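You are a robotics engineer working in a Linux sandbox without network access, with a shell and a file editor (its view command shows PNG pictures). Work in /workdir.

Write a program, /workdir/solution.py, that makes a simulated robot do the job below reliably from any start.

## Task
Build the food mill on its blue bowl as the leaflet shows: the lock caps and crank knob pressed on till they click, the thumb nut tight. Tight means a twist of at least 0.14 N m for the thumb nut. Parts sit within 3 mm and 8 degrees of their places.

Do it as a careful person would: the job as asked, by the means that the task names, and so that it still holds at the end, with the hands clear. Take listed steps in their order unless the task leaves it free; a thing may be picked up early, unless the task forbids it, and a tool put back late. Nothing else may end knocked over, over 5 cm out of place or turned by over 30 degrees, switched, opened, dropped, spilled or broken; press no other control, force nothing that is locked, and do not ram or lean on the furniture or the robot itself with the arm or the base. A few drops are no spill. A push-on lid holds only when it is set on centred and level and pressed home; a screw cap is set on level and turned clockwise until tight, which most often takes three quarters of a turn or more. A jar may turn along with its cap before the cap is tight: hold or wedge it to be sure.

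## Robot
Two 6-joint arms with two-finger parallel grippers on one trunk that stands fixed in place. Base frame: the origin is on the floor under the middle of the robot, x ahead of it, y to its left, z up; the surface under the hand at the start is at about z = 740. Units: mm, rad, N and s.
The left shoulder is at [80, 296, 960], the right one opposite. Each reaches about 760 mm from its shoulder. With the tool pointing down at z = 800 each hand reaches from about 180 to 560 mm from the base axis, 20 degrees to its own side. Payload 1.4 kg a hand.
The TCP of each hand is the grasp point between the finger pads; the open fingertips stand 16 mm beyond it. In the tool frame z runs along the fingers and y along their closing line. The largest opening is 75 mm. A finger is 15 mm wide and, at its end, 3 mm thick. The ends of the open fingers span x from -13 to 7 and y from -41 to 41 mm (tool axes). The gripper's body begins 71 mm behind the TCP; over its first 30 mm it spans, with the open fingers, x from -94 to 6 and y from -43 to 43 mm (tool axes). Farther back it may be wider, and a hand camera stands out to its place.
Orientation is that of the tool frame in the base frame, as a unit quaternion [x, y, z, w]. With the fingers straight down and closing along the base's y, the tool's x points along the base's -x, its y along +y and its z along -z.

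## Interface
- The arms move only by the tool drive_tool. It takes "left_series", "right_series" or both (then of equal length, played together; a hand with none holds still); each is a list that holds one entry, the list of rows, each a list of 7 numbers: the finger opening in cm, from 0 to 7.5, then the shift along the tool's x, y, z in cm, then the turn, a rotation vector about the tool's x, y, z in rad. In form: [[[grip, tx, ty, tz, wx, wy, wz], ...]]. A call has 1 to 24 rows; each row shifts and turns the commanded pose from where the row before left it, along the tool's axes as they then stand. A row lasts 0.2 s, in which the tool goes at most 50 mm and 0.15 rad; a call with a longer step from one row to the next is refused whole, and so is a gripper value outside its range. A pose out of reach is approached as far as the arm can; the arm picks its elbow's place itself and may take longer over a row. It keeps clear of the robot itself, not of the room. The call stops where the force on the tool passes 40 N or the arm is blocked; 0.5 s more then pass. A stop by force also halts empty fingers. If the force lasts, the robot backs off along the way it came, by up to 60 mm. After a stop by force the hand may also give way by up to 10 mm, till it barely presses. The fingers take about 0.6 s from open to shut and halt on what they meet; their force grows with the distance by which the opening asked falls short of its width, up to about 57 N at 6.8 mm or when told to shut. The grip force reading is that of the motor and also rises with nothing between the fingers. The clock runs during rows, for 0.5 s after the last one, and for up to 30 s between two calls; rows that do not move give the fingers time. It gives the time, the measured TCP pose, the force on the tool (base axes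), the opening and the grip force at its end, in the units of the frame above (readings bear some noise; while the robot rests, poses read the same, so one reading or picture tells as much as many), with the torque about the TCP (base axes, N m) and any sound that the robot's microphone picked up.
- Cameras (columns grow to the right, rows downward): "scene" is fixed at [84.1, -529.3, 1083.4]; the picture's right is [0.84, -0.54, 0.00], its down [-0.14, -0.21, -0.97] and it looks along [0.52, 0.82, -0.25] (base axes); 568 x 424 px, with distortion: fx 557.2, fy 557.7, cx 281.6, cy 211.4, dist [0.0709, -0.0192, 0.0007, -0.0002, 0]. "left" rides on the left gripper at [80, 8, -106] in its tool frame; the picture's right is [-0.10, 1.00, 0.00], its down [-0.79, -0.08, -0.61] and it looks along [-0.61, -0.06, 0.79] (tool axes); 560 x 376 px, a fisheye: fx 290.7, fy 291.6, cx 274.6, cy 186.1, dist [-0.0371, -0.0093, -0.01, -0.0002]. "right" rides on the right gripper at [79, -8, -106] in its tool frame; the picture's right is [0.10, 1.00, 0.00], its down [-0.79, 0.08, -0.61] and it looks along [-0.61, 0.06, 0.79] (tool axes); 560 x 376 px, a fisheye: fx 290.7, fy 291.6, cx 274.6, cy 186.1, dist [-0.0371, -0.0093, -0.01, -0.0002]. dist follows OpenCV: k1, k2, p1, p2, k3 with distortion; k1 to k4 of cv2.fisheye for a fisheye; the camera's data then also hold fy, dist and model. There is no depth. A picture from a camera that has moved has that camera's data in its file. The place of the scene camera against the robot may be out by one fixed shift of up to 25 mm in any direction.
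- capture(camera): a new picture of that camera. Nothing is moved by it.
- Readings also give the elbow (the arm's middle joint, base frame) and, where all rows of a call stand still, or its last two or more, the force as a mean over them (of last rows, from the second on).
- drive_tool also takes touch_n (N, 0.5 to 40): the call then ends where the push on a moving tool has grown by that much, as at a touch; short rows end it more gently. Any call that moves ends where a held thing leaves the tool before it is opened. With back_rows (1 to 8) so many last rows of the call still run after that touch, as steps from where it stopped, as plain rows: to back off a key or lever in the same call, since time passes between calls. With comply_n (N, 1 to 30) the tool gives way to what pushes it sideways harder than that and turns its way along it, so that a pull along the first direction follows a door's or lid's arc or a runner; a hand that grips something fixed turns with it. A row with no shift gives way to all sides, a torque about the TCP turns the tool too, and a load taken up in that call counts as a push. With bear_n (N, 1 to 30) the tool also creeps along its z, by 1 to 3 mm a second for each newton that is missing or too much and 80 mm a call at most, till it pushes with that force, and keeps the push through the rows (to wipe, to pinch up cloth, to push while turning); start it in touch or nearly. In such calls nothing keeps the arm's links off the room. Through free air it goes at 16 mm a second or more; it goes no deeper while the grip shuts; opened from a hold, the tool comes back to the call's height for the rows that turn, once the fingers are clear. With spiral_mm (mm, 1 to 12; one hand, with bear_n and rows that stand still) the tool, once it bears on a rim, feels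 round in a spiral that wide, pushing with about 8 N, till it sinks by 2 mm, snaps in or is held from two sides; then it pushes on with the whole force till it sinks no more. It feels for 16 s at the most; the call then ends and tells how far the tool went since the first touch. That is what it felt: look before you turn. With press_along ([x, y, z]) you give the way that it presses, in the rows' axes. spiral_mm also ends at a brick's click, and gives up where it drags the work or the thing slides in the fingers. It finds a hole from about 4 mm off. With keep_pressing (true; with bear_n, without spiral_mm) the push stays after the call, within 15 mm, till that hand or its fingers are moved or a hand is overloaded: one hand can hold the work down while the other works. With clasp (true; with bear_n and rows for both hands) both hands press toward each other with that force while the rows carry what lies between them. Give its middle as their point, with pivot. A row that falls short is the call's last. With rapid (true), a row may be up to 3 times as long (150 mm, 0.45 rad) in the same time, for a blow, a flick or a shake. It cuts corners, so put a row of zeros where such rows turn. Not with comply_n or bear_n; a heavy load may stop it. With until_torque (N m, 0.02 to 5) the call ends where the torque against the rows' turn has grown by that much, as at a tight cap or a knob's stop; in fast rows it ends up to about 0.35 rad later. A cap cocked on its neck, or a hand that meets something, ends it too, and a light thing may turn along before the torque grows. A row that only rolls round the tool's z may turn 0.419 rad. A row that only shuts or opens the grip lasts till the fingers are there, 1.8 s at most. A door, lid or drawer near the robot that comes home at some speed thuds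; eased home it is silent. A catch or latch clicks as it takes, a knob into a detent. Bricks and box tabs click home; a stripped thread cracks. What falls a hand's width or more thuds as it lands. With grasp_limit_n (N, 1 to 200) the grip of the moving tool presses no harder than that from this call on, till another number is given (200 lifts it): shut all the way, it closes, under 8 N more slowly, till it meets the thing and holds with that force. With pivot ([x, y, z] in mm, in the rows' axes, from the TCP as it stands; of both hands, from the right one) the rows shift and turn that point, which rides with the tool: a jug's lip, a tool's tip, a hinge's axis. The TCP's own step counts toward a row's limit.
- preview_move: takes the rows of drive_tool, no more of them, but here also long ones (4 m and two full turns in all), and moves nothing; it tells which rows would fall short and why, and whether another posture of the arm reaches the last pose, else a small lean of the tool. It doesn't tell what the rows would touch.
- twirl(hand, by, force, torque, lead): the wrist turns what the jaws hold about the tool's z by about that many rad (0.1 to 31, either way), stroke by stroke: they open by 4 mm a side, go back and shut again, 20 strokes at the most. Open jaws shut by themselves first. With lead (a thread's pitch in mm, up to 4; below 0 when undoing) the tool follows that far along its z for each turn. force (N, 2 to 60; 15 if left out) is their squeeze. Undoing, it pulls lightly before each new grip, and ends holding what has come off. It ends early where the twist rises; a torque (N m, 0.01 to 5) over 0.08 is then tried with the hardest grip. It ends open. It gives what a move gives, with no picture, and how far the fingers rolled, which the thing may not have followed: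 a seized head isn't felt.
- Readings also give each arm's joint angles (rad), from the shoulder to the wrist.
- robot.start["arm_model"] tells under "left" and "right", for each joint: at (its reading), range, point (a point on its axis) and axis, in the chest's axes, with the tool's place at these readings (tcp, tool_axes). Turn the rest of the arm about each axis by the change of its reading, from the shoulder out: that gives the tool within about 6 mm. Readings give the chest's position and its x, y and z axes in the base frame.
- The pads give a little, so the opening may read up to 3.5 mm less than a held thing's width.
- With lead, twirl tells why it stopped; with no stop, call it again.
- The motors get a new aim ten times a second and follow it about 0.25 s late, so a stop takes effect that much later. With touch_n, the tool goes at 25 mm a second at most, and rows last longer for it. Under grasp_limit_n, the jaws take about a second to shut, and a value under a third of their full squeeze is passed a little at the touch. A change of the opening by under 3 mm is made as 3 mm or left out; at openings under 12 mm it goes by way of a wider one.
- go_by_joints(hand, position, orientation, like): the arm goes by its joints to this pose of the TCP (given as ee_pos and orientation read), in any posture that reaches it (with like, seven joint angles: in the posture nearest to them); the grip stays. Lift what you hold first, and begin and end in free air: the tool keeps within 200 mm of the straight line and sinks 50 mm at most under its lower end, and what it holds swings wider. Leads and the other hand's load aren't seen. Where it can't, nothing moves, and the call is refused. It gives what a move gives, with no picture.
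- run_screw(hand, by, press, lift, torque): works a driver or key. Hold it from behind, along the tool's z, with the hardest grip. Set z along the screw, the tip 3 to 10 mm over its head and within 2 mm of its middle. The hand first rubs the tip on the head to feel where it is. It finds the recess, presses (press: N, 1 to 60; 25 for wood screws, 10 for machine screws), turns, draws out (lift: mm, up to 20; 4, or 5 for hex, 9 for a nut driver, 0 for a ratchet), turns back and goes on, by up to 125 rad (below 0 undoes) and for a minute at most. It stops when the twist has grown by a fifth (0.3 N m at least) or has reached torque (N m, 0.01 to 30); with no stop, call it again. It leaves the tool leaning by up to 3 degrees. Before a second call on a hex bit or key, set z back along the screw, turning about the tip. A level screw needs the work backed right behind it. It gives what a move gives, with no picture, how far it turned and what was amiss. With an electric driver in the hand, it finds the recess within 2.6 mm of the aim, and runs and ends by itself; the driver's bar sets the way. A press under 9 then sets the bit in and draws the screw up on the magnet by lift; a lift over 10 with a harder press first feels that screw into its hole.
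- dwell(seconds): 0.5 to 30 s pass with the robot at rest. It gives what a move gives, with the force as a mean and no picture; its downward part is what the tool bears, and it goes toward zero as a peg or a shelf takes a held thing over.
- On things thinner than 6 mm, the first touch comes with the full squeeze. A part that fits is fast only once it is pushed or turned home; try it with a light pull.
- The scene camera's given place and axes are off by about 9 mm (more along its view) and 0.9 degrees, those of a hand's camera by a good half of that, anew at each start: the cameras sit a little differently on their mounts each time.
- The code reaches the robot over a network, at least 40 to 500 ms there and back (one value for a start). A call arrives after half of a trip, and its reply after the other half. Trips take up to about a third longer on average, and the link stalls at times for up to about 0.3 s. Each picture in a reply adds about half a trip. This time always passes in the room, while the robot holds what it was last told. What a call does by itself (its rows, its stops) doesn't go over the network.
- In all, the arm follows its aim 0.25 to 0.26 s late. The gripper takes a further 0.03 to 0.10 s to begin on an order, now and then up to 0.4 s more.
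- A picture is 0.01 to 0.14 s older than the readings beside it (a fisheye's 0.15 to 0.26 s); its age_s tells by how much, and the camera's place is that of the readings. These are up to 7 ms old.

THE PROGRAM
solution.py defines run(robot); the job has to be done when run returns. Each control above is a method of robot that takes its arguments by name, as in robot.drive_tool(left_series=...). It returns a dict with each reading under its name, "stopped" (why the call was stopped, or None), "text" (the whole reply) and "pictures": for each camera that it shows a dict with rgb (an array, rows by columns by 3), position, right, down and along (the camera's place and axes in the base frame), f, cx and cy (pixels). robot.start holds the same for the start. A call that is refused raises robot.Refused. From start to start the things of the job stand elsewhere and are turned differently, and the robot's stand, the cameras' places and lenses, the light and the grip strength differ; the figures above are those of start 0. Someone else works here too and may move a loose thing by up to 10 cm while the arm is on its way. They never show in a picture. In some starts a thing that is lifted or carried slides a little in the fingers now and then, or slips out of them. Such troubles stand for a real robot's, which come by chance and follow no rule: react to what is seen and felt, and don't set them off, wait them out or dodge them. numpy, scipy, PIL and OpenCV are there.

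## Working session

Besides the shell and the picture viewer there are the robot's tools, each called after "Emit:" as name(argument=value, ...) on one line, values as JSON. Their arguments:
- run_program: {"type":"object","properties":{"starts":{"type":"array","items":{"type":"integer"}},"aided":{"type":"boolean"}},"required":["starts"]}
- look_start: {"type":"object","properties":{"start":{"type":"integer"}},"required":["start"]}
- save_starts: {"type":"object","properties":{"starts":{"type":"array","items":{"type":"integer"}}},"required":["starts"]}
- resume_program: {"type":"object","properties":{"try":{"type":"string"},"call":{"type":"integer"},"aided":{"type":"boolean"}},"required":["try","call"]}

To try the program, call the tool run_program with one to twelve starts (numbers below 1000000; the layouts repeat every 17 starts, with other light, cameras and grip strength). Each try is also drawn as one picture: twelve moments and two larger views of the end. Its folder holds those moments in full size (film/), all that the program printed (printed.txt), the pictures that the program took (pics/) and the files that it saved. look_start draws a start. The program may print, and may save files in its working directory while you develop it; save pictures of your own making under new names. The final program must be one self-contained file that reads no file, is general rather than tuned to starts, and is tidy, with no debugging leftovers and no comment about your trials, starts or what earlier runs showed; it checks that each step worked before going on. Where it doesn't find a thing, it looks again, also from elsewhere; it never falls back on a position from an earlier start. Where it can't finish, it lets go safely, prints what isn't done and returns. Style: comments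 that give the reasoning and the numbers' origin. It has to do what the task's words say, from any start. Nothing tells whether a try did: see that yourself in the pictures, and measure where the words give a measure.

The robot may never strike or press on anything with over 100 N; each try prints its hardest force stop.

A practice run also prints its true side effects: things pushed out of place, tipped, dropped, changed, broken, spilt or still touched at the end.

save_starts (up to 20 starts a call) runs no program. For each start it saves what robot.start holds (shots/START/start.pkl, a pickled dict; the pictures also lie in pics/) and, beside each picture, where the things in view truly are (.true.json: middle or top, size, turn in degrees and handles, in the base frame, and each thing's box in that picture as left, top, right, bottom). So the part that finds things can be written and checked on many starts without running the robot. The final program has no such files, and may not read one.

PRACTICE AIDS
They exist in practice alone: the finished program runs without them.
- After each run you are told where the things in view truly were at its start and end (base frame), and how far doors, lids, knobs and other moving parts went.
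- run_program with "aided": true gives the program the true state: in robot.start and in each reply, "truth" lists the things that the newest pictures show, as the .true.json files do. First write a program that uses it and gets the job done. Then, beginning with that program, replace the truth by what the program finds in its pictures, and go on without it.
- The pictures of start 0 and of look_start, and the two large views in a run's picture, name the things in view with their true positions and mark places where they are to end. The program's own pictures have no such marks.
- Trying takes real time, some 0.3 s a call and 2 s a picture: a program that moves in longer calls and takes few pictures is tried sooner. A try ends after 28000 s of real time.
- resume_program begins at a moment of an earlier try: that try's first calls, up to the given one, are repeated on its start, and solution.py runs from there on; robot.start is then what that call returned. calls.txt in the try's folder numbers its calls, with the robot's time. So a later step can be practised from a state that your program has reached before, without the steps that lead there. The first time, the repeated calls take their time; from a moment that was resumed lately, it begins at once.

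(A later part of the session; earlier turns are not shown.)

```bash
cd /workdir && cat src/k_build.py src/l_screw.py
```

```text
# ----------------------------------------------------------------------------------------------
# Building the mill, in the leaflet's order.
# ----------------------------------------------------------------------------------------------

# For each part: what carries it, the height of its foot over that one's, how far above that
# seat it first meets the mill, and how high over the seat it is brought in.
SEATS = {'hopper': ('bowl', 44, 10, 45), 'disc': ('hopper', 3, 10, 90), 'rotor': ('disc', 3, 26, 85),
         'spring': ('rotor', 34, 65, 85), 'collar': ('rotor', 54, 45, 65), 'bridge': ('hopper', 71, 34, 55),
         'cap': ('hopper', 81, 11, 35), 'crank': ('rotor', 77.5, 21, 45), 'nut': ('rotor', 95.5, 4, 35),
         'knob': ('crank', 6, 19.5, 40)}
CLICKING = ('cap', 'knob')
HEX = 60 * DEG                      # the crank sits on a hexagon of the shaft
ATTEMPTS = 6                        # for each part


class Builder:
    def __init__(self, robot):
        self.cell = Cell(robot)
        self.finder = Finder(self.cell)
        self.porter = Porter(self.cell, self.finder)
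        self.belief, self.hand = self.cell.belief, self.cell.left
        self.done = [self.cell.part('bowl')]
        self.clicked = {}           # the seats of the parts that have clicked home

    # ---- putting a part on

    def seats(self, part):
        """The poses that the part may take, in the frame of what carries it."""
        carrier, height = SEATS[part.name][:2]
        if part.name == 'hopper':
            # With the ears toward the left arm, the fingers later close across the bridge.
            bowl = self.cell.part(carrier).pose
            ahead = self.hand.heading_to(bowl[:3, 3]) - yaw_of(bowl)
            return [frame(rot_z(ahead + a * DEG), height * UP) for a in (0, 15, -15)]
        if part.name == 'cap':
            taken = [np.sign(p.local[0, 3]) for p in self.done if p.name == 'cap']
            return [shift(side * POST_X, 0, height) for side in (1, -1) if side not in taken]
        if part.name == 'crank':
            return [frame(rot_z(k * HEX), height * UP) for k in range(6)]
        return [shift(PIN_X * (part.name == 'knob'), 0, height)]

    def disturb(self, mm):
        """Admits that a touch may have shifted the mill, and moved what is loose in it."""
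        steady = self.cell.part('bridge') in self.done
        play = {'bowl': ((1, 1, 0), 0), 'hopper': ((0.1, 0.1, 0), (0, 0, 1)), 'disc': ((0.4, 0.4, 0), 0),
                'rotor': (0, (0, 0, 3)) if steady else ((0.5, 0.5, 0), (0.4, 0.4, 3)), 'crank': (0, (0, 0, 3))}
        for part in self.done:
            if part.name in play:
                self.belief.loosen(part, mm * spreads(*play[part.name]))

    def look_twice(self, part, carrier):
        """Each camera is unsure along its own line of sight; the two cross at about 60 degrees."""
        self.porter.check_load(self.hand, [carrier])
        self.cell.look(self.cell.right, [carrier, part])

    def bring(self, part, carrier):
        """Brings the part over its seat, with the other camera watching; gives that seat."""
        cell, porter, hand = self.cell, self.porter, self.hand
        meets, rise = SEATS[part.name][2:]
        hold, goal = porter.approach(part, [carrier.pose @ s for s in self.seats(part)], rise)
        seat = inv(carrier.pose) @ goal
        porter.pick(hand, part, hold, 35 if part.parent is None else rise)
        cell.travel(hand, porter.tool_for(hand, raised(carrier.pose @ seat, rise)))
        self.disturb(0.5)
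        view = porter.check_load(hand, [carrier])
        if not any(view.fits[p].good for p in view.fits if p in self.done):
            raise Setback('the mill is not where it was seen')
        hand.bound_for = [porter.tool_for(hand, raised(carrier.pose @ seat, z)) for z in (0, rise / 2)]
        cell.go_see(cell.right, apply(carrier.pose @ seat, max(meets, rise - 30) * UP),
                    270 if part.name == 'hopper' else 230, 62 * DEG, 75)
        hand.bound_for = []
        cell.look(cell.right, [carrier, part])
        return seat

    def insert(self, part, carrier, seat):
        """Lowers the part until it rests on its seat. The bores have about 0.5 mm of play; where
        one catches, the hand feels for it, and failing that lifts the part and measures again."""
        porter, hand = self.porter, self.hand
        level = SEATS[part.name][2] + 3
        # The soft arm tells a height to about 2 mm; what clicks stands 2 mm proud before it does.
        seated = 6.5 if part.name in CLICKING else 2.5 if part.name == 'nut' else 4.5
        for tries in range(6):
            hand.line(porter.tool_for(hand, raised(carrier.pose @ seat, level + 2)))
            for looks in range(4):
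                self.look_twice(part, carrier)
                goal = carrier.pose @ seat
                if looks and norm((part.pose - goal)[:2, 3]) < 0.45:
                    break
                porter.hover(hand, raised(goal, level), 0.4)
            height = porter.lower(hand, goal)
            if height > seated and (tries or part.name not in ('hopper', 'disc', 'bridge')):
                height = porter.feel(hand, goal)
                self.disturb(1.0)
                if height < seated:
                    porter.hover(hand, raised(goal, max(height, 1.0)), 1.0)
            if height < -5:
                raise Setback(f'the {part.name} has passed beside its seat')
            if height < seated:
                return
            level, hand.aim = height + 3, hand.state.q
            self.disturb(0.5)
        raise Setback(f'the {part.name} catches {height:.0f} mm over its seat')

    def press(self, part, goal, clicks):
        """Pushes harder and harder until the part clicks. The push leans toward the middle of
        the bowl's foot, so that it can't tip the mill."""
        hand = self.hand
        inward = (self.cell.part('bowl').pose[:3, 3] - goal[:3, 3]) * (1, 1, 0)
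        direction = unit(unit(inward) * (norm(inward) - 42) / 125 - UP)
        q = hand.straight(self.porter.tool_for(hand, goal))[-1]
        for asked in range(12, 61, 6):      # about 0.6 of it arrives
            if self.cell.clicks > clicks:
                break
            hand.drive([hand.pushing(q, asked * direction)], 3)
            if hand.halted:
                break
        hand.drive([q], 2)
        if self.cell.clicks == clicks:
            raise Setback(f'the {part.name} does not click')

    def check_seat(self, part, carrier, seat):
        """Looks whether the part sits. Sideways its bore holds it; its height and lean may be amiss."""
        cell = self.cell
        # A free crank droops by about 8 degrees until the nut is on.
        droop = 5 if part.name == 'crank' else 0
        self.disturb(0.7)
        self.belief.loosen(part, spreads(1.5, (1.5, 1.5 + droop, 1.5)))
        self.belief.assume(carrier, part, seat, spreads((0.6, 0.6, FREE), FREE))
        seen, height, lean = False, FREE, FREE
        for hand, pitch in ((cell.left, None), (cell.right, None), (cell.left, 5), (cell.left, 30)):
            if pitch is not None:
                if seen and abs(height) < 2.5 and lean < 5 + 2 * droop:
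                    break
                self.belief.loosen(part, spreads((0, 0, 2), (2, 2, 0)))
                cell.go_see(hand, part.middle, 200, pitch * DEG, 75)
            seen |= cell.look(hand, [carrier, part]).fits[part].good
            off = inv(seat) @ part.local
            height, lean = off[2, 3], tilt_of(off) / DEG
        if not seen:
            raise Setback(f'the {part.name} is not seen on the mill')
        if abs(height) > 2.5 or lean > 5 + 2 * droop:
            raise Setback(f'the {part.name} sits {height:.1f} mm high and leans by {lean:.0f} degrees')
        self.belief.assume(carrier, part, seat, spreads((0.5, 0.5, 0.3), (0.3, FREE if droop else 0.3, FREE)))

    def find_crank(self):
        """Looks from above how the crank and the rotor stand; gives the angle between their hexagons."""
        cell, rotor, crank = self.cell, self.cell.part('rotor'), self.cell.part('crank')
        cell.park(cell.right)
        self.disturb(0.7)
        seat = frame(rot_z(round(yaw_of(crank.local) / HEX) * HEX), SEATS['crank'][1] * UP)
        self.belief.put(crank, rotor, rotor.pose @ seat, spreads(0.5, (1, 1.5, 7)))
        views = []
        for pitch, aside in ((5, 0), (25, 25), (20, -25)):
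            cell.go_see(self.hand, apply(rotor.pose, 60 * UP), 220, pitch * DEG, 75,
                        self.hand.heading_to(rotor.middle) + aside * DEG)
            views.append(cell.look(self.hand))
            if len(views) > 1 and self.finder.find_turn(crank, views):
                for view in views:
                    cell.measure(view, [rotor])
                return wrap(yaw_of(crank.local), HEX)
        raise Setback('the crank is not seen on the mill')

    def centre_crank(self, knob):
        """The hexagon has 10 degrees of play to either side, and the nut drags the crank to the
        end of it. So the crank is turned back to the middle by its knob."""
        hand, rotor = self.hand, self.cell.part('rotor')
        for _ in range(4):
            askew = self.find_crank()
            if abs(askew) < 4 * DEG:
                return
            hold = self.porter.plan(hand, knob, [knob.pose], 45)[1]
            if hold is None:
                raise Setback('there is no way to hold the knob')
            self.porter.close_on(hand, knob, hold, 15)
            hand.line(turning(rotor.middle, -askew) @ hand.pose, 3)
            hand.set_grip(hand.state.opening + 14)
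            hand.line(raised(hand.pose, 45))
        raise Setback(f'the crank stays {askew / DEG:.0f} degrees askew on the shaft')

    def mount(self, part):
        """Puts the part on, going on from wherever an earlier attempt has left it."""
        cell, carrier = self.cell, self.cell.part(SEATS[part.name][0])
        if part.name == 'hopper':
            self.porter.locate(carrier)
        if part.name == 'knob':
            self.find_crank()
        if part in self.clicked:
            seat = self.clicked[part]
        elif part.name != 'nut' or part.parent is not carrier:
            clicks = cell.clicks
            seat = self.bring(part, carrier)
            self.insert(part, carrier, seat)
            if part.name in CLICKING:
                self.press(part, carrier.pose @ seat, clicks)
                self.clicked[part] = seat
            if part.name != 'nut':
                self.porter.let_go(self.hand, carrier, 16 if part.name == 'hopper' else 10, 70 if part.name == 'disc' else 45)
        if part.name == 'nut':
            Screwing(self, part).run()
        else:
            self.check_seat(part, carrier, seat)
        if part.name == 'knob':
            self.centre_crank(part)

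    # ---- setbacks

    def withdraw(self, hand):
        """Lifts the hand clear, and puts back on the table what it holds."""
        part = hand.load
        hand.aim, hand.bound_for = hand.state.q, []
        if part is not None and hand.emptied():
            self.belief.attach(part, None)
            hand.load = part = None
        if part is None:
            hand.set_grip(min(hand.state.opening + 12, 75))
        for rise in (70, 45, 20):
            if hand.reach(raised(hand.pose, rise), hand.state.q) is not None:
                hand.line(raised(hand.pose, rise), 12)
                break
        if part is not None:
            self.cell.park(self.cell.other(hand))
            self.porter.set_down(hand, part.last_rest)

    def recover(self):
        for hand in self.cell.hands:
            for _ in range(3):
                try:
                    self.withdraw(hand)
                    break
                except Setback as setback:
                    print(f'While clearing the {hand.side} hand: {setback}.')

    def persist(self, step, *arguments):
        """Tries a step until it works; gives whether it did."""
        for _ in range(ATTEMPTS):
            try:
                step(*arguments)
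                return True
            except Setback as setback:
                print(f'Setback: {setback}.')
                self.recover()
        return False

    def clear_hands(self):
        for hand in self.cell.hands:
            self.cell.park(hand)

    def build(self):
        if self.persist(self.finder.survey):
            for part in self.cell.parts[1:]:
                if not self.persist(self.mount, part):
                    break
                self.done.append(part)
        self.persist(self.clear_hands)
        missing = [part.name for part in self.cell.parts if part not in self.done]
        print('Not put on: ' + ', '.join(missing) + '.' if missing else 'The food mill is built.')


NUT_HOME, THREAD = 89.0, 1.0        # the nut's foot over the rotor's when screwed down; the pitch
# N m beyond the friction of a free stroke. The task asks for 0.14; the readings scatter by 0.03.
TIGHT = 0.19
FIRM = 34


class Screwing:
    """Screws the thumb nut down and tightens it. The mill stands too far off for the tool to
    point straight down, so the leaning tool swings about the shaft, stroke by stroke. The rotor
    would turn along before the nut is tight, so the other hand stops the crank."""

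    def __init__(self, builder, nut):
        self.builder, self.cell, self.belief, self.hand, self.nut = builder, builder.cell, builder.belief, builder.hand, nut
        self.rotor = self.cell.part('rotor')
        if self.hand.load is None:
            builder.porter.grasp(self.hand, nut, builder.porter.approach(nut, [nut.pose], 45)[0])
        self.cell.park(self.cell.right)
        self.belief.attach(nut, self.rotor)
        self.hand.load = None
        self.belief.assume(self.rotor, nut, frame(rot_z(yaw_of(nut.local)), nut.local[2, 3] * UP),
                           spreads((0.3, 0.3, FREE), (0.2, 0.2, FREE)))
        self.heading = self.hand.heading_to(nut.middle)
        self.angle = wrap(yaw_of(self.hand.pose) + math.pi - self.heading)
        self.hold = inv(frame(rot_z(self.heading + self.angle), nut.pose[:3, 3])) @ self.hand.pose

    def pose(self, angle):
        return frame(rot_z(self.heading + angle), self.nut.pose[:3, 3]) @ self.hold

    def widest(self, side):
        """How far the tool can swing to that side."""
        hand = self.hand
        for limit in np.arange(70, -31, -10) * side * DEG:
            try:
                path = hand.arc(self.pose, self.angle, limit + side * 4 * DEG)
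            except Setback:
                continue
            if hand.reach(self.pose(limit + side * 4 * DEG), path[-1]) is not None and hand.allowed(path):
                return limit
        raise Setback('there is no room to turn the nut')

    def stroke(self, to, push, step=FREE, enough=FREE):
        """Turns the held nut while pushing down, until the last three twists are enough.
        Gives the twists read after each step."""
        hand, asked, twists = self.hand, 1.5 * push, []
        start = hand.pose
        q = hand.straight(self.pose(self.angle))[-1]
        for _ in range(4):
            hand.drive([hand.pushing(q, -asked * UP)], 2)
            if push < 10 or hand.force[2] > push - 2 or hand.halted:
                break
            asked += 1.2 * (push - hand.force[2])
        for a in np.linspace(self.angle, to, 2 + int(abs(to - self.angle) / step))[1:]:
            hand.drive([hand.pushing(q, -asked * UP) for q in hand.arc(self.pose, self.angle, a, min(step / 2, 6 * DEG))])
            if hand.halted:
                raise Setback(f'turning the nut was stopped: {hand.halted}')
            self.angle = a
            twists.append(hand.torque[2] + cross((hand.pose[:3, 3] - self.nut.pose[:3, 3]) / 1000, hand.force)[2])
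            if len(twists) > 2 and np.mean(twists[-3:]) > enough:
                break
        hand.drive(hand.straight(self.pose(self.angle)), 2)
        sunk = THREAD * wrap(yaw_of(start) - yaw_of(hand.pose)) / (2 * math.pi)
        self.nut.local = raised(self.nut.local, -min(sunk, self.proud()))
        return twists

    def proud(self):
        return self.nut.local[2, 3] - NUT_HOME

    def open(self):
        self.hand.set_grip(PINCH['nut'][0] + 10)
        self.hold = pinch(math.acos(-self.hold[2, 2]), *PINCH['nut'][1:])

    def swing(self, angle):
        self.hand.follow(self.hand.arc(self.pose, self.angle, angle))
        self.angle = angle

    def regrip(self, angle, look=True):
        hand = self.hand
        self.swing(angle)
        if look:
            self.measure()
        hand.settle(self.pose(angle), PADS[:3, 3], 1.0, 3)
        hand.set_grip(0, grasp_limit_n=HARDEST)
        if abs(hand.state.opening - PINCH['nut'][0] + 1) > 3:
            raise Setback(f'the fingers closed to {hand.state.opening} mm on the nut')

    def measure(self):
        self.builder.disturb(1.2)
        self.belief.loosen(self.nut, spreads((0.3, 0.3, 0.5), 0))
        return self.cell.look(self.hand, [self.nut]).fits[self.nut].good

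    def run_down(self):
        """Wide strokes, till the nut is within a turn of home. Gives the twist read meanwhile."""
        low, high, twists = self.widest(-1), self.widest(1), []
        for count in range(36):
            twists += self.stroke(low, 6, 25 * DEG if count < 4 else FREE)
            self.open()
            if count > 0 and self.proud() < 1.0:
                return float(np.median(twists))
            self.regrip(high, count % 2 == 0)
        raise Setback('the nut does not go down the thread')

    def tighten(self, friction):
        """Turns on under a firm push until the twist has risen to TIGHT."""
        low, high, push = self.widest(-1), self.widest(1), FIRM
        for _ in range(8):
            self.regrip(high)
            twists = np.array(self.stroke(low, push, 6 * DEG, friction + TIGHT)) - friction
            self.open()
            if np.mean(twists[-3:]) > TIGHT:
                return
        raise Setback('the nut does not get tight')

    def run(self):
        self.tighten(self.run_down())
        self.measure()
        self.hand.line(raised(self.hand.pose, 45))
        if self.proud() > 2:
            raise Setback(f'the nut is tight {self.proud():.1f} mm short of the crank')


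def run(robot):
    Builder(robot).build()
```

```bash
cd /workdir && ls runs | tail -20; cat show.sh tr.py lg.py ov.py lag.py ck.py; cat dev/debug.py dev/debug2.py dev/full.py dev/x18.py
```

```text
028_start45
029_start41
030_start41
031_start41
032_start41
033_start45
034_start45
035_start45
036_start46
036_start47
036_start48
036_start49
036_start50
036_start51
036_start52
036_start53
036_start54
036_start55
036_start56
036_start57
#!/bin/bash
# condensed trace
grep -vE "  look|hover miss|seen at|CHECKPOINT" /workdir/runs/$1/trace.txt | sed -E 's/hopper est.*true/hop/; s/true z//' | cut -c1-${2:-170}
import sys,re
# tr.py RUN part [max lines] : the trace of one part
run,part=sys.argv[1:3]; n=int(sys.argv[3]) if len(sys.argv)>3 else 60; on=False; out=[]
for l in open(f'/workdir/runs/{run}/trace.txt'):
    m=re.match(r'\[\d+\] == (\w+)',l)
    if m: on=m.group(1)==part
    if on and 'CHECKPOINT' not in l: out.append(l.rstrip()[:190])
a=int(sys.argv[4]) if len(sys.argv)>4 else 0
print('\n'.join(out[a:a+n]))
import pickle,sys,re
L=pickle.load(open(f'/workdir/runs/{sys.argv[1]}/log.pkl','rb'))['log']
a=int(sys.argv[2]); b=int(sys.argv[3]) if len(sys.argv)>3 else None
for i,(n,k,r) in list(enumerate(L))[a:b]:
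    if n=='capture': print(i,n,k['camera']); continue
    side='right' if 'right_series' in k or k.get('hand')=='right' else 'left'
    rows=k.get(side+'_series',[[]])[0]
    extra=[l for l in r['text'].split('\n') if not re.match(r'(left_|right_|chest|clock|left joints|right joints|stops so far)',l)]
    print(i,n,side,len(rows),{x:y for x,y in k.items() if 'series' not in x},r.get('clock'),r.get(side+'_ee_pos'),'F',r.get(side+'_mean force',r.get(side+'_wrist_force')),'o',r.get(side+'_opening'),r.get(side+'_grip_force'),extra or '')
import sys,glob,cv2,numpy as np
run=sys.argv[1]; ims=[]; full=sys.argv[2]=='f'
for n in sys.argv[2+full:]:
    f=glob.glob(f'/workdir/runs/{run}/ov/%04d_*.jpg'%int(n))[0]; im=cv2.imread(f)
    im=cv2.resize(im[:,40:1080],None,fx=.66,fy=.66,interpolation=cv2.INTER_AREA) if full else im[0:500,230:890].copy()
    cv2.putText(im,n,(5,20),0,.7,(0,0,255),2); ims.append(im)
k=min(len(ims),2) if len(ims)<=4 else 3
while len(ims)%k: ims.append(ims[0]*0)
im=np.vstack([np.hstack(ims[i:i+k]) for i in range(0,len(ims),k)])
if k==3: im=cv2.resize(im,None,fx=.7,fy=.7,interpolation=cv2.INTER_AREA)
cv2.imwrite('/workdir/v/a.png',im)
from lib import *
import sys
def lags(run,side='left'):
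    D=pickle.load(open(f'/workdir/runs/{run}/log.pkl','rb')); L=D['log']; rd=lambda r:frame(quaternion_matrix(r[side+'_orientation']),r[side+'_ee_pos'])
    C=rd(D['start']); out=[]; t=0
    for i,(n,k,r) in enumerate(L):
        if n=='capture': continue
        rows=k.get(side+'_series',[[]])[0]
        for row in rows: C=C@pose_of(np.array(row[1:])*(10,10,10,1,1,1))
        M=rd(r)
        if rows and (r['stopped'] or 'spiral_mm' in k): C=M
        d=C[:3,3]-M[:3,3]; out.append((i,norm(d),norm(turn_of(C[:3,:3]@M[:3,:3].T))/DEG,d,np.array(r[side+'_wrist_force']),r['clock']-t,len(rows))); t=r['clock']
    return out
if __name__=='__main__':
    run=sys.argv[1]; a,z=int(sys.argv[2]),int(sys.argv[3])
    for i,d,ang,v,F,dt,n in lags(run):
        if a<=i<z: print(i,'%.1f mm %.1f deg'%(d,ang),v.round(0),F.round(0),'dt %.1f rows %d'%(dt,n))
from lib import *
exec(compile(open('/workdir/dev/debug2.py').read(),'debug2','exec'),globals())
class Dummy:
    class Refused(Exception): pass
    def __init__(s,start): s.start=start
    def preview_move(s,**k): return dict(text='every row')
def load(run,name):
    f=sorted(glob.glob(f'/workdir/runs/{run}/ck_{name}*.pkl'))[-1]; d=pickle.load(open(f,'rb')); b=Builder(Dummy(d['start'])); restore(b,d); return b
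def goals(b,part): c=b.cell.part(SEATS[part.name][0]); return [c.pose@s for s in b.seats(part)]
import pickle, time
np.set_printoptions(precision=2, suppress=True, linewidth=200)
TRUE={'mill bowl':'bowl','mill hopper':'hopper','sieve disc':'disc','mill rotor':'rotor','rotor spring':'spring','spring collar':'collar','mill bridge':'bridge','lock cap':'cap','mill crank':'crank','thumb nut':'nut','crank knob':'knob'}
def true_pose(t):
    T=frame(rot_z(t['yaw']*DEG),[t['centre'][0],t['centre'][1],TABLE]); n=TRUE[t['name']]
    if n=='crank': T=T@shift(-22)
    if n=='knob': T=T@frame(rot_z(math.pi))@frame(rot_y(math.pi/2),[-15.75,0,11])
    return T
class Recorder:
    def __init__(s,robot): s.robot=robot; s.start=robot.start; s.log=[]; s.previews=[]; s.Refused=robot.Refused; s.truth={}; s.count=0; s.note(robot.start)
    def note(s,r):
        s.newest=r.get('truth',getattr(s,'newest',[]))
        for t in r.get('truth',[]): s.truth[(t['name'],tuple(t['centre']))]=t
    def __getattr__(s,name):
        def f(**kw):
            r=getattr(s.robot,name)(**kw); s.count+=1
            if name=='preview_move':
                s.previews.append(r['text'])
                return r
            s.log.append((name,kw,r)); s.note(r); return r
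        return f
    def save(s): pickle.dump(dict(start=s.start,log=s.log,previews=s.previews),open('log.pkl','wb'))
def overlay(view,fits,k=2):
    im=cv2.resize(np.uint8(255*(view.rgb[:,:,::-1]/255)**0.75),None,fx=k,fy=k,interpolation=cv2.INTER_CUBIC)
    for th,f in fits.items():
        if len(f.X)==0: continue
        uv=view.pixel(apply(f.pose,f.X)); col=(0,255,0) if getattr(f,'good',True) else (0,0,255)
        for p in uv: cv2.circle(im,tuple(np.int32(((p+.5)*k-.5)*8)),6,col,-1,cv2.LINE_AA,3)
        cv2.putText(im,'%.2f'%f.match,tuple(np.int32(uv.min(0)*k)),0,.4,(255,0,0))
    return im
def sheet(ims,n,fn='v/a.png'):
    ims=list(ims)
    while len(ims)%n: ims.append(ims[0]*0)
    cv2.imwrite(fn,np.vstack([np.hstack(ims[i:i+n]) for i in range(0,len(ims),n)]))
def init_truth(cell,truths,noise=0):
    free=list(cell.parts)
    for t in truths:
        if t['name'] not in TRUE: continue
        p=next((p for p in free if p.name==TRUE[t['name']]),None)
        if p is None: continue
        free.remove(p); T=true_pose(t)
        cell.belief.put(p,None,T,np.full(6,1e-3)); cell.belief.loosen(p,spreads((2,2,.15),(.1,.1,2)),shift(*T[:3,3]))
def replay(run):
    """cell with a fake robot, and the run's views"""
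    L=pickle.load(open(f'/workdir/runs/{run}/log.pkl','rb'))
    class R: start=L['start']
    cell=Cell(R); V=[]; T={}
    for t in L['start'].get('truth',[]): T[(t['name'],tuple(t['centre']))]=t
    for i,(n,k,r) in enumerate(L['log']):
        for t in r.get('truth',[]): T[(t['name'],tuple(t['centre']))]=t
        if n=='capture':
            R.capture=lambda **kw:r; v=getattr(cell,k['camera']).photograph(); v.truth=r.get('truth'); v.index=i; V.append(v)
        else:
            for h in cell.hands: h.take_in(r)
    return cell,V,list(T.values())
import os,sys,types
def film(cell):
    """keeps an overlay of every look"""
    if hasattr(Cell,'_m'): return
    Cell._m=Cell.measure; os.makedirs('ov',exist_ok=True)
    def measure(self,view,things):
        fits=Cell._m(self,view,things); n=len(self.robot.log)
        cv2.imwrite('ov/%04d_%s.jpg'%(n,view.hand.side),overlay(view,fits),[1,92]); return fits
    Cell.measure=measure
def tell(cell,*names):
    for p in cell.parts:
        if p.name in names:
            c=apply(p.pose,p.shape.middle); ts=[t for t in cell.robot.newest if TRUE.get(t['name'])==p.name]
            t=min(ts,key=lambda t:norm(t['centre']-c)) if ts else None
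            print('   [%d]'%len(cell.robot.log),p.name,'est',c,'yaw %.1f tilt %.1f foot %.1f'%(yaw_of(p.pose)/DEG,tilt_of(p.pose)/DEG,p.pose[2,3]),'| true',t and (t['centre'],t['yaw'],t['tilt'],t['foot_top_z']))
def dump_cell(cell):
    ix=lambda n: None if n is None else cell.belief.nodes.index(n)
    d=dict(P=cell.belief.P,start=cell.robot.start0,n=cell.robot.base+cell.robot.count,nodes=[],clutter=[(c.spread,c.height,T) for c,T in cell.clutter],wall=cell.wall)
    for n in cell.belief.nodes:
        if isinstance(n,Hand): d['nodes'].append(dict(errors=n.errors,slack_at=n.slack_at,aim=n.aim,grip=n.grip,load=ix(n.load),state=(n.state.read,n.state.q,n.state.opening)))
        else: d['nodes'].append(dict(local=n.local,parent=ix(n.parent),known=n.known))
    return d
def checkpoint(cell,name):
    d=dump_cell(cell); pickle.dump(d,open('ck_%s.pkl'%name,'wb')); print('CHECKPOINT',name,'call',d['n'])
def begin(robot,ck=None):
    rec=Recorder(robot); rec.start0=robot.start; rec.base=0
    if ck:
        d=pickle.load(open(ck,'rb')); rec.start=rec.start0=d['start']; rec.base=d['n']
    cell=Cell(rec); film(cell)
    if ck:
        cell.belief.P=d['P']; N=cell.belief.nodes; cell.wall=d['wall']; cell.clutter=[(Shape(rod(r,0,h)),T) for r,h,T in d['clutter']]
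        for n,e in zip(N,d['nodes']):
            for k,v in e.items():
                if k in('load','parent'): v=None if v is None else N[v]
                if k=='state': v=Reading(*v)
                setattr(n,k,v)
    return cell
def aided_survey(cell):
    Porter(cell).park(cell.right)
    for hand,sg in zip(cell.hands,(1,-1)):
        for x,y,g in ((380,330,75),(560,330,35),(520,100,75),(360,100,35)) if sg>0 else ((380,-150,75),(580,-120,35),(520,60,75),(380,60,35)):
            cell.go_see(hand,np.array([x,y,TABLE]),300,(12 if x>450 else -5)*DEG,g)
            cell.views=getattr(cell,'views',[])+[hand.photograph()]
        Porter(cell).park(hand)
    init_truth(cell,list(cell.robot.truth.values()))
    for v in cell.views:
        cell.measure_fingers(v); eye=v.hand.camera.pose_at(v.states)
        th=[p for p in cell.parts if p.known and angle_between(p.pose[:3,3]-eye[:3,3],eye[:3,2])<50*DEG and norm(p.pose[:3,3]-eye[:3,3])<420]
        th.sort(key=lambda p:-p.shape.radius/norm(p.pose[:3,3]-eye[:3,3])); cell.measure(v,th)
    for t in cell.robot.truth.values():
        if t['name'] not in TRUE and 'leaflet' not in t['name']: cell.clutter.append((Shape(rod(max(t['size'][:2])/2,0,t['size'][2])),shift(*t['centre'][:2],TABLE)))
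    cell.wall=max(p.pose[1,3]+p.shape.spread for p in cell.parts)+45

def extra(r):
    import re
    return [l for l in r['text'].split('\n') if not re.match(r'(left_|right_|chest|clock|left joints|right joints|stops so far)',l)] or ''
def lower(P,hand,goal,heights,wait=2,**kw):
    part=hand.load
    for h in heights:
        T=P.tool_for(hand,raised(goal(),h))
        r=hand.drive(hand.keeping_lag(hand.straight(T,4)),wait,**kw)
        print('  lower',h,'at',apply(inv(goal()),part.pose[:3,3]),'F',hand.force,'lag',hand.chain.pose(hand.aim)[:3,3]-hand.state.read[:3,3],extra(r))
    return apply(inv(goal()),part.pose[:3,3])[2]
def spiral(hand,goal,force=8,mm=4):
    r=hand.drive([],2,bear_n=force,spiral_mm=mm,press_along=(hand.pose[:3,:3].T@-UP).tolist())
    print('  spiral at',apply(inv(goal()),hand.load.pose[:3,3]),'F',hand.force,r['clock'],extra(r))
    return apply(inv(goal()),hand.load.pose[:3,3])[2]
def watch(cell,point,things,dist=200,pitch=62):
    cell.go_see(cell.right,point,dist,pitch*DEG,75); cell.look(cell.right,things)
import functools, inspect
class Stop(Exception): pass
def nm(x):
    if isinstance(x,Thing): return x.name
    if isinstance(x,Hand): return x.side[0]
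    if isinstance(x,(float,np.floating)): return '%.2f'%x
    if isinstance(x,(int,str,bool,np.bool_)) or x is None: return str(x)
    if isinstance(x,(list,tuple)) and len(x)<10: return '['+','.join(nm(y) for y in x)+']'
    return '.'
def say(*a): print('[%d]'%len(REC.log),*a,file=LOG); LOG.flush()
def hook(cls,name,after=None,before=None):
    f=getattr(cls,name)
    @functools.wraps(f)
    def g(self,*a,**k):
        if before: before(self,*a,**k)
        r=f(self,*a,**k)
        if after: after(self,r,*a,**k)
        return r
    setattr(cls,name,g)
def truth_of(name,near=None):
    ts=[t for t in REC.newest if TRUE.get(t['name'])==name]
    return None if not ts else ts[0] if near is None else min(ts,key=lambda t:norm(t['centre']-near))
def tr(p):
    t=truth_of(p.name,p.middle)
    return '%s est %s y%.0f t%.1f z%.1f'%(p.name,p.middle.round(1),yaw_of(p.pose)/DEG,tilt_of(p.pose)/DEG,p.pose[2,3])+(' true %s y%.0f t%d z%.0f'%(np.int32(t['centre']),t['yaw'],t['tilt'],t['foot_top_z'][0]) if t else '')
def dump(b):
    c=b.cell; N=c.belief.nodes; ix=lambda n:None if n is None else N.index(n)
    d=dict(P=c.belief.P,start=REC.start0,n=REC.base+REC.count,nodes=[],clutter=[vars(x) for x,_ in c.clutter],cell={k:v for k,v in vars(c).items() if isinstance(v,(int,float,np.floating))},
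           tints={h.side:t for h,t in b.finder.table_tints.items()},done=[ix(p) for p in b.done],clicked={ix(p):s for p,s in b.clicked.items()})
    for n in N:
        e={k:v for k,v in vars(n).items() if k not in('belief','chain','cell','cache','camera','shape')}
        for k in('load','parent'):
            if k in e: e[k]=ix(e[k])
        if 'state' in e: e['state']=(n.state.read,n.state.q,n.state.opening)
        d['nodes'].append(e)
    return d
def mark(b,name):
    d=dump(b); pickle.dump(d,open('ck_%s.pkl'%name,'wb')); say('CHECKPOINT',name,'call',d['n'],'cpu %.0f'%time.process_time(),'clock',[r.get('clock') for n,k,r in REC.log if 'clock' in r][-1:])
def restore(b,d):
    c=b.cell; N=c.belief.nodes; c.belief.P=d['P']; vars(c).update(d['cell']); c.clutter=[]
    for v in d['clutter']:
        x=Clutter.__new__(Clutter); vars(x).update(v); c.clutter.append((x,np.eye(4)))
    b.finder.table_tints={getattr(c,s):t for s,t in d['tints'].items()}; b.done=[N[i] for i in d['done']]; b.done+=[p for p in c.parts[:1] if p not in b.done]; b.clicked={N[i]:s for i,s in d.get('clicked',{}).items()}
    for n,e in zip(N,d['nodes']):
        for k,v in e.items():
            if k in('load','parent'): v=None if v is None else N[v]
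            if k=='state': v=Reading(*v)
            setattr(n,k,v)
def instrument():
    os.makedirs('ov',exist_ok=True)
    def looked(s,v,hand,things=()):
        cv2.imwrite('ov/%04d_%s.jpg'%(len(REC.log),hand.side),overlay(v,v.fits),[1,90])
        say('  look',hand.side[0],' '.join('%s:%.2f%s'%(p.name[:3],f.match,'' if f.good else '!') for p,f in v.fits.items()))
    hook(Cell,'look',looked)
    def called(s,r,control,**k):
        if control=='preview_move': return
        e=[l for l in (extra(r) or []) if l and not l.startswith(('picture','left:','right:','left camera','right camera'))] if control!='capture' else []
        if e: say('  !!',str(e)[:400])
    hook(Cell,'call',called)
    hook(Finder,'survey',lambda s,r:say('survey front %.0f wall %.0f missing'%(s.cell.front,s.cell.wall),[p.name for p in s.cell.parts if not p.known]))
    hook(Finder,'search',None,lambda s,p,*a,**k:say('SEARCH',p.name))
    hook(Finder,'find',lambda s,r,p,*a,**k:s.cell.clutter and say(' find',r,tr(p)))
    hook(Porter,'pick',lambda s,r,h,p,hold,*a:say(' picked',h.side,'open',h.state.opening,'slid',(twist_of(hold.tool@p.local)/spreads(1,1)).round(1)),
         lambda s,h,p,hold,*a:say(' pick',h.side,'pitch %.0f'%(math.acos(-hold.at(p.pose)[2,2])/DEG),tr(p)))
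    hook(Porter,'hover',lambda s,r,h,pose,w:say('  hover miss',(h.load.pose[:3,3]-pose[:3,3]).round(1),'F',h.force))
    hook(Cell,'admit_surprise',lambda s,r,h,t,mm:say('  SURPRISE',h.side[0],t.name))
    hook(Builder,'look_twice',lambda s,r,p,c:say('  seen at',(p.pose[:3,3]-c.pose[:3,3]).round(1) if p.name not in('cap','knob') else (inv(c.pose)@p.pose)[:3,3].round(1),'tilt %.1f'%(tilt_of(p.pose)/DEG),'play %.2f'%(s.hand.errors[24]/DEG)))
    hook(Porter,'lower',lambda s,r,h,pose:say(' lower',h.load.name,'-> %.1f'%r,'at',(h.load.pose[:3,3]-pose[:3,3]).round(1),'F',h.force))
    hook(Builder,'press',lambda s,r,*a:say(' pressed',[x[2].get('left_mean force') for x in REC.log[-4:]]))
    hook(Builder,'check_seat',lambda s,r,p,c,seat:say(' left',tr(p),'|',tr(s.cell.part('hopper'))))
    hook(Porter,'feel',lambda s,r,h,pose:say(' feel',h.load.name,'-> %.1f'%r,'at',(h.load.pose[:3,3]-pose[:3,3]).round(1),'F',h.force))
    def crankinfo(s,r):
        y=lambda n:(truth_of(n) or {}).get('yaw',np.nan); c=s.cell
        say(' crank askew %.1f (true %.0f)'%(r/DEG,wrap(y('crank')-y('rotor'),60)),'crank %.0f/%.0f rotor %.0f/%.0f'%(yaw_of(c.part('crank').pose)/DEG,y('crank'),yaw_of(c.part('rotor').pose)/DEG,y('rotor')),'sd %.1f'%(math.sqrt(c.belief.spread(c.part('rotor'),c.part('crank'))[5,5])/DEG),'nut-rot %.0f'%wrap(y('nut')-y('rotor'),360))
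    hook(Builder,'find_crank',crankinfo)
    hook(Screwing,'tighten',None,lambda s,f:(say(' friction %.3f'%f),mark(s.builder,'tighten')))
    hook(Screwing,'widest',lambda s,r,side:say('  widest %.0f'%(r/DEG)))
    Setback.__init__=lambda s,t:(Exception.__init__(s,t),say('SETBACK',t) if not 'turn is out' in t else 0)[0]
    hook(Builder,'withdraw',None,lambda s,h:say('WITHDRAW',h.side,nm(h.load)))
    hook(Builder,'mount',None,lambda s,p:(say('==',p.name),mark(s,'%d_%d'%(s.cell.parts.index(p),len(REC.log)))))
    hook(Screwing,'run',None,lambda s:mark(s.builder,'screw'))
    hook(Screwing,'stroke',lambda s,r,to,push,*a:say('  stroke',push,np.array(r),'F',REC.log[-2][2]['left_wrist_force'],'R',s.cell.right.force))
    def nutinfo(s,r):
        y=lambda n:(truth_of(n) or {}).get('yaw',np.nan)
        say('  nut over rotor %.1f'%s.nut.local[2,3],'true z',(truth_of('nut') or {}).get('foot_top_z'),'nut-rot %.0f rot %.0f crank %.0f (%.0f) bowl %.0f'%(wrap(y('nut')-y('rotor'),360),y('rotor'),y('crank'),wrap(y('crank')-y('rotor'),60),y('bowl')),tr(s.cell.part('hopper')))
    hook(Screwing,'measure',nutinfo)
def start(robot,ck=None):
    global REC,LOG
    REC=Recorder(robot); REC.start0=robot.start; REC.base=0; LOG=open('trace.txt','w')
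    if ck:
        d=pickle.load(open(ck,'rb')); REC.start=REC.start0=d['start']; REC.base=d['n']
    instrument(); b=Builder(REC)
    if ck: restore(b,d)
    return b
def finish():
    for n,k,r in REC.log:
        if n!='capture': r.pop('pictures',None)
    REC.save()
def run(robot):
    global ATTEMPTS
    ATTEMPTS=4
    b=start(robot)
    try: b.build()
    except Exception as e:
        import traceback; traceback.print_exc(file=LOG); print('FAILED',repr(e))
    finally: mark(b,'end'); finish()
def run(robot):
    import glob
    global ATTEMPTS
    ATTEMPTS=2
    for s in (39,41,45):
        ck=glob.glob('/workdir/runs/028_start%d/ck_10_*.pkl'%s)[0]
        if norm(np.array(pickle.load(open(ck,'rb'))['nodes'][0]['state'][0][:3,3])-robot.start['left_ee_pos'])<1: break
    b=start(robot,ck)
    try:
        for p in b.cell.parts[10:]:
            if b.persist(b.mount,p): b.done.append(p)
        b.clear_hands()
    except Exception as e:
        import traceback; traceback.print_exc()
    finally: mark(b,'end'); finish()
```

```bash
cd /workdir && ./show.sh 036_start53 200 | head -90
```

```text
[22] survey front 298 wall 492 missing []
[22] == hopper
[27]  pick left pitch 30 hop [589 351 786] y-79 t0 z740
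[44]  picked left open 3.4 slid [-0.9  0.6  2.4 -0.6 -0.5  0.5]
[86]  lower hopper -> 1.9 at [ 1.2  0.5 -0.9] F [ 1.6  -3.05  8.88]
[91]  left hop [560 148 832] y-37 t2 z783
[91] == disc
[96]  pick right pitch 38 disc est [ 653.9 -118.2  754. ] y-0 t0.4 z739.7 true [ 653 -117  754] y-83 t0 z740
[106]  picked right open 10.7 slid [-1.  -0.1  1.3 -0.3  0.5  0. ]
[112]  lower disc -> 2.8 at [2.3 2.4 0.7] F [-2.71 -3.75  7.86]
[117]  pick left pitch 22 disc est [383.6  63.1 754.5] y30 t0.1 z740.2 true [383  62 754] y-52 t0 z740
[123]   SURPRISE l hopper
[130]  picked left open 10.7 slid [-0.1 -0.5  1.3 -1.6 -0.8 -0.1]
[132] SETBACK the mill is not where it was seen
[132] WITHDRAW left disc
[136]   SURPRISE l bowl
[136]   SURPRISE l hopper
[140]  lower disc -> 3.4 at [-0.3  0.2  0. ] F [-0.42  0.84 11.7 ]
[145] WITHDRAW right None
[148] == disc
[151]  pick left pitch 22 disc est [379.9  61.5 754.5] y31 t0.2 z740.3 true [383  62 754] y-52 t0 z740
[161]  picked left open 10.7 slid [ 0.5 -1.1  0.4 -0.9  0.1  0. ]
[184]  lower disc -> 1.9 at [ 0.2 -0.4 -0.2] F [ 0.64 -0.06  5.2 ]
[190]  left disc est [531.1 160.4 802.3] y37 t0.9 z788.0 true [532 157 801] y-47 t0 z787 | hop [531 157 830] y-109 t0 z784
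[190] == rotor
[194]  pick left pitch 38 rotor est [599.1  13.5 789.5] y129 t0.3 z740.0 true [598  11 790] y-51 t0 z740
[211]  picked left open 10.0 slid [ 4.1  1.9 -0.4 -0.  -0.8 -0.1]
[242]  lower rotor -> 0.8 at [ 1.3 -0.7 -0.5] F [-1.02 -0.01  2.67]
[248]  left rotor est [532.  159.9 840.2] y128 t0.3 z790.7 true [532 157 840] y-53 t0 z790 | hop [531 157 830] y-109 t0 z784
[248] == spring
[251]  pick left pitch 22 spring est [366.8 374.9 749.8] y1 t0.0 z739.9 true [368 372 750] y-2 t0 z740
[261]  picked left open 14.7 slid [-0.8 -0.3  1.2 -0.7  3.1 -0. ]
[307]  lower spring -> 45.9 at [ 0.7  0.4 43.7] F [-2.28  1.07  6.46]
[308]   !! ['the left tool went since the first touch: [-4.2, 1.1, -44.6]', 'stopped in row 2 (left hand): it sank and bears again, or is held from two sides; the commanded pose is now the measured on
[308]  feel spring -> 1.1 at [-2.9  1.  -0.4] F [-0.39  0.22  4.99]
[317]  left spring est [533.9 159.8 834.6] y-37 t0.1 z824.7 true [534 157 834] y-40 t0 z824 | hop [532 157 830] y-109 t0 z784
[317] == collar
[320]  pick left pitch 22 collar est [459.6 423.  745. ] y0 t0.0 z740.0 true [459 418 745] y-98 t0 z740
[331]  picked left open 20.6 slid [-0.1 -0.  -0.4  0.   0.5 -0. ]
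[366]  lower collar -> 0.7 at [-0.  -0.4 -1. ] F [ 0.52 -0.32  4.37]
[373]  left collar est [534.2 160.3 849.8] y-24 t0.2 z844.8 true [534 156 849] y-122 t0 z844 | hop [532 157 830] y-109 t0 z784
[373] == bridge
[377]  pick right pitch 22 bridge est [492.4 -71.8 745.2] y60 t0.2 z740.1 true [492 -75 745] y-120 t0 z740
[391]  picked right open 20.8 slid [-1.6  0.2  0.4 -0.1  1.  -1. ]
[398]  lower bridge -> 0.6 at [ 1.2  0.7 -0.9] F [-2.8  -4.03  5.81]
[404]  pick left pitch 22 bridge est [383.   62.6 745.2] y60 t0.0 z740.1 true [383  60 745] y-120 t0 z740
[414]  picked left open 19.9 slid [-0.3 -0.1  0.4 -0.  -0.3 -0.1]
[457]  lower bridge -> 1.4 at [ 0.5  0.1 -1.8] F [ 1.01 -0.15  9.46]
[462]  left bridge est [534.6 160.9 860. ] y-33 t0.1 z854.9 true [534 156 859] y146 t0 z854 | hop [532 157 830] y-109 t0 z784
[462] == cap
[466]  pick left pitch 38 cap est [585.7 -67.  748.1] y1 t0.0 z739.9 true [584 -70 748] y-166 t0 z740
[476]  picked left open 15.8 slid [ 0.1 -0.2  0.3 -0.7 -1.2 -0. ]
[521]  lower cap -> -2.2 at [ 2.7  0.  -3.9] F [-2.77  0.93  4.51]
[529]   !! ['stopped in row 4 (left hand): the arm was blocked; the commanded pose is now the measured one']
[530] SETBACK the cap does not click
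[530] WITHDRAW left cap
[541]  lower cap -> 0.8 at [ 2.5 -0.3 -0.5] F [-3.27  1.84  4.27]
[545] WITHDRAW right None
[548] == cap
[553]  pick left pitch 46 cap est [588.4 -67.8 748.1] y1 t0.0 z739.9 true [587 -71 748] y-165 t0 z740
[565]  picked left open 15.8 slid [ 0.2 -0.2  0.4 -1.2 -2.  -0. ]
[594]  lower cap -> -2.5 at [ 3.5 -0.8 -4. ] F [-2.88  1.13  5.26]
[602]   !! ['stopped in row 3 (left hand): the arm was blocked (hand on something outside); the commanded pose is now the measured one']
[603] SETBACK the cap does not click
[603] WITHDRAW left cap
[613]  lower cap -> -0.2 at [ 5.2 -4.1 -1.4] F [-4.5   3.27  5.11]
[618] WITHDRAW right None
[621] == cap
[625]   SURPRISE r bowl
[626]  pick left pitch 46 cap est [594.8 -74.2 748.1] y2 t0.1 z739.9 true [593 -76 748] y-164 t0 z740
[641]  picked left open 15.8 slid [-0.8  0.3 -0.1 -1.8 -2.7 -0. ]
[689]  lower cap -> -7.8 at [ 0.1  0.5 -8.2] F [-0.17  0.52  1.27]
[689] SETBACK the cap has passed beside its seat
[689] WITHDRAW left cap
[699]  lower cap -> 0.6 at [ 2.4 -0.8 -0.7] F [-0.05 -0.05  4.4 ]
[703] WITHDRAW right None
[706] == cap
[710]  pick left pitch 46 cap est [598.  -75.1 748.1] y2 t0.1 z739.9 true [597 -78 748] y-163 t0 z740
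[720]  picked left open 15.8 slid [ 0.4 -0.4 -0.1 -1.4 -2.2 -0. ]
[766]  lower cap -> -8.6 at [-0.1 -0.6 -8.8] F [-1.25  0.45  0.85]
[766] SETBACK the cap has passed beside its seat
[766] WITHDRAW left cap
[777]  lower cap -> 0.2 at [ 5.5 -3.4 -1.2] F [-2.46  1.78  5.53]
[782] WITHDRAW right None
```

```bash
cd /workdir && python tr.py 036_start53 cap 50; python lg.py 036_start53 476 531 | cut -c1-200
```

```text
[462] == cap
[465]   look r bow:0.84 hop:0.78 bri:0.95 nut:1.00! cap:0.90
[466]  pick left pitch 38 cap est [585.7 -67.  748.1] y1 t0.0 z739.9 true [584 -70 748] y-166 t0 z740
[469]   look l cap:0.90
[471]   look l cap:0.83
[476]   look l cap:0.79
[476]  picked left open 15.8 slid [ 0.1 -0.2  0.3 -0.7 -1.2 -0. ]
[478]   look l bri:0.82 hop:0.68 cap:0.79
[481]   look r bow:0.92 bri:0.87 cra:0.86 hop:0.65 cap:0.84
[484]   look l bow:0.00! bri:0.96 hop:0.68 cap:0.73
[486]   look r bow:0.89 bri:0.86 cra:0.92 hop:0.63 cap:0.89
[486]   seen at [-67.8   1.1  93.9] tilt 0.9 play -0.13
[490]   hover miss [ 0.1 -0.3  0.3] F [ 1.56 -0.86  0.65]
[492]   look l bri:0.94 hop:0.62 cap:0.83
[493]   look r bow:0.87 bri:0.85 cra:0.88 hop:0.62 cap:0.76
[493]   seen at [-73.4   0.4  96.5] tilt 0.2 play 0.19
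[499]   hover miss [ 1.3 -0.4  1.5] F [-3.99  1.18 -0.3 ]
[501]   look l bri:0.93 hop:0.61 cap:0.76
[503]   look r bow:0.87! bri:0.86 cra:0.90 hop:0.65 cap:0.83
[503]   seen at [-74.4  -0.8  97.2] tilt 0.9 play 0.08
[509]   hover miss [ 0.6 -0.1  0. ] F [ 0.34  0.06 -0.48]
[510]   look l bri:0.93 hop:0.69 cap:0.80
[512]   look r bow:0.88 bri:0.85 cra:0.86 hop:0.65 cap:0.81
[512]   seen at [-74.3  -0.1  94.4] tilt 0.4 play -0.12
[514]   hover miss [ 0.  -0.2 -0.5] F [-0.23  0.15 -1.22]
[521]  lower cap -> -2.2 at [ 2.7  0.  -3.9] F [-2.77  0.93  4.51]
[529]   !! ['stopped in row 4 (left hand): the arm was blocked; the commanded pose is now the measured one']
[530] SETBACK the cap does not click
[530] WITHDRAW left cap
[535]   look l cap:0.78
[538]   hover miss [ 0.7 -0.1 -0.7] F [ 1.73 -1.41 -0.1 ]
[541]  lower cap -> 0.8 at [ 2.5 -0.3 -0.5] F [-3.27  1.84  4.27]
[545]   look l cap:0.88
[545] WITHDRAW right None
[548] == cap
[552]   look r bow:0.84 hop:0.81 bri:0.95 nut:0.96 cap:0.93
[553]  pick left pitch 46 cap est [588.4 -67.8 748.1] y1 t0.0 z739.9 true [587 -71 748] y-165 t0 z740
[556]   look l cap:0.89
[559]   look l cap:0.77
[565]   look l cap:0.79
[565]  picked left open 15.8 slid [ 0.2 -0.2  0.4 -1.2 -2.  -0. ]
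[567]   look l bri:0.97 hop:0.66 cap:0.83
[570]   look r bow:0.93! bri:0.87 cra:0.88 hop:0.63 cap:0.78
[573]   look l bri:1.00 hop:0.60 cap:0.76
[575]   look r bow:0.98 bri:0.87 cra:0.90 hop:0.66 cap:0.94
[575]   seen at [-68.    0.1  94.5] tilt 2.2 play -0.19
[576]   hover miss [-0.1  0.3  0.1] F [ 4.   -1.1  -0.49]
[577]   look l bri:0.94 hop:0.63 cap:0.78
[578]   look r bow:0.91 bri:0.86 cra:0.90 hop:0.67 cap:0.69
[578]   seen at [-72.9  -0.7  95.1] tilt 0.8 play -0.22
476 drive_tool left 9 {} 562.9 [590.6, 118.0, 913.1] F [4.13, -0.87, -0.13] o 15.8 54.6 
477 capture left
478 drive_tool right 15 {} 567.0 [477.2, 37.9, 923.4] F [-1.79, -1.18, -0.04] o 74.8 0.1 
479 capture right
480 capture right
481 drive_tool left 3 {} 568.6 [582.2, 117.2, 894.8] F [3.3, -1.1, -0.18] o 15.8 54.1 
482 capture left
483 capture left
484 capture right
485 capture right
486 drive_tool left 3 {} 570.5 [586.0, 114.1, 897.3] F [-1.32, 0.53, -0.68] o 15.8 54.5 
487 drive_tool left 3 {} 571.8 [588.2, 116.2, 899.2] F [-2.21, 0.46, -0.87] o 15.8 53.9 
488 drive_tool left 3 {} 573.0 [588.3, 116.7, 897.5] F [1.34, -0.56, 0.62] o 15.8 53.7 
489 drive_tool left 3 {} 574.2 [588.2, 117.4, 896.3] F [1.56, -0.86, 0.65] o 15.8 54.0 
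490 capture left
491 capture left
492 capture right
493 drive_tool left 3 {} 576.0 [588.0, 117.4, 895.9] F [1.28, 0.03, 0.68] o 15.8 54.1 
494 drive_tool left 3 {} 577.2 [587.8, 117.5, 895.4] F [1.7, -0.75, 0.75] o 15.8 54.2 
495 drive_tool left 3 {} 578.4 [588.2, 118.2, 895.1] F [-1.19, -0.05, 0.51] o 15.8 54.1 
496 drive_tool left 3 {} 579.6 [588.2, 118.2, 895.0] F [-1.65, 0.2, 0.33] o 15.8 53.4 
497 drive_tool left 3 {} 580.8 [588.0, 117.5, 895.0] F [-2.61, 0.91, 0.02] o 15.8 54.3 
498 drive_tool left 3 {} 582.0 [589.8, 117.2, 896.6] F [-3.99, 1.18, -0.3] o 15.8 53.4 
499 capture left
500 capture left
501 capture right
502 capture right
503 drive_tool left 3 {} 584.0 [590.9, 115.9, 896.1] F [-4.24, 1.27, -0.34] o 15.8 54.5 
504 drive_tool left 3 {} 585.2 [588.3, 115.8, 892.8] F [1.06, -0.44, 0.38] o 15.8 53.6 
505 drive_tool left 3 {} 586.4 [588.0, 115.2, 893.2] F [0.53, -0.03, 0.29] o 15.8 54.1 
506 drive_tool left 3 {} 587.6 [587.8, 114.7, 893.5] F [-0.9, 0.52, -0.39] o 15.8 54.0 
507 drive_tool left 3 {} 588.8 [588.6, 114.7, 894.3] F [-1.44, 0.8, -1.02] o 15.8 54.4 
508 drive_tool left 3 {} 590.0 [588.6, 114.8, 894.5] F [0.34, 0.06, -0.48] o 15.8 54.0 
509 capture left
510 capture right
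511 capture right
512 drive_tool left 3 {} 591.8 [586.9, 114.6, 893.7] F [4.07, -1.35, -0.05] o 15.8 53.5 
513 drive_tool left 3 {} 593.0 [588.0, 115.5, 894.6] F [-0.23, 0.15, -1.22] o 15.8 54.0 
514 drive_tool left 3 {} 594.2 [585.0, 118.1, 889.5] F [2.79, -0.82, 0.45] o 15.8 53.8 
515 drive_tool left 3 {} 595.4 [587.8, 117.5, 889.0] F [2.73, -1.42, 0.33] o 15.8 54.0 
516 drive_tool left 3 {} 596.6 [587.6, 117.3, 886.9] F [2.04, -0.98, 0.54] o 15.8 54.2 
517 drive_tool left 3 {} 597.8 [588.0, 117.0, 886.0] F [1.24, -0.46, 0.89] o 15.8 53.9 
518 drive_tool left 3 {} 599.0 [589.0, 116.3, 882.7] F [0.2, 0.24, 1.3] o 15.8 53.8 
519 drive_tool left 3 {} 600.2 [588.6, 115.9, 878.2] F [-0.5, 0.65, 1.48] o 15.8 53.9 
520 drive_tool left 3 {} 601.4 [590.2, 114.7, 877.1] F [-2.77, 0.93, 4.51] o 15.8 53.7 
521 drive_tool left 4 {} 602.8 [587.5, 116.4, 876.8] F [2.69, -0.73, 5.97] o 15.8 54.1 
522 drive_tool left 4 {} 604.2 [585.8, 118.7, 874.9] F [3.63, -1.59, 10.06] o 15.8 54.0 
523 drive_tool left 4 {} 605.6 [585.7, 119.8, 873.0] F [3.37, -2.09, 13.58] o 15.8 53.5 
524 drive_tool left 4 {} 607.0 [583.4, 120.5, 869.6] F [4.44, -2.1, 17.0] o 15.8 54.1 
525 drive_tool left 4 {} 608.4 [582.8, 120.7, 868.1] F [3.88, -2.33, 20.91] o 15.8 54.4 
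526 drive_tool left 4 {} 609.8 [581.4, 121.5, 863.4] F [6.92, -3.89, 23.14] o 15.8 54.3 
527 drive_tool left 4 {} 611.2 [580.7, 122.2, 860.6] F [7.29, -4.86, 24.38] o 15.8 54.0 
528 drive_tool left 4 {} 612.6 [590.5, 117.7, 872.6] F [7.56, -5.13, 27.0] o 15.8 54.0 ['stopped in row 4 (left hand): the arm was blocked; the commanded pose is now the measured one']
529 drive_tool left 3 {} 613.8 [588.8, 116.2, 875.8] F [-2.5, 0.96, 1.99] o 15.8 53.8 
530 drive_tool left 8 {} 616.0 [581.4, 118.3, 933.7] F [0.58, 0.05, -1.23] o 15.8 54.3 
```

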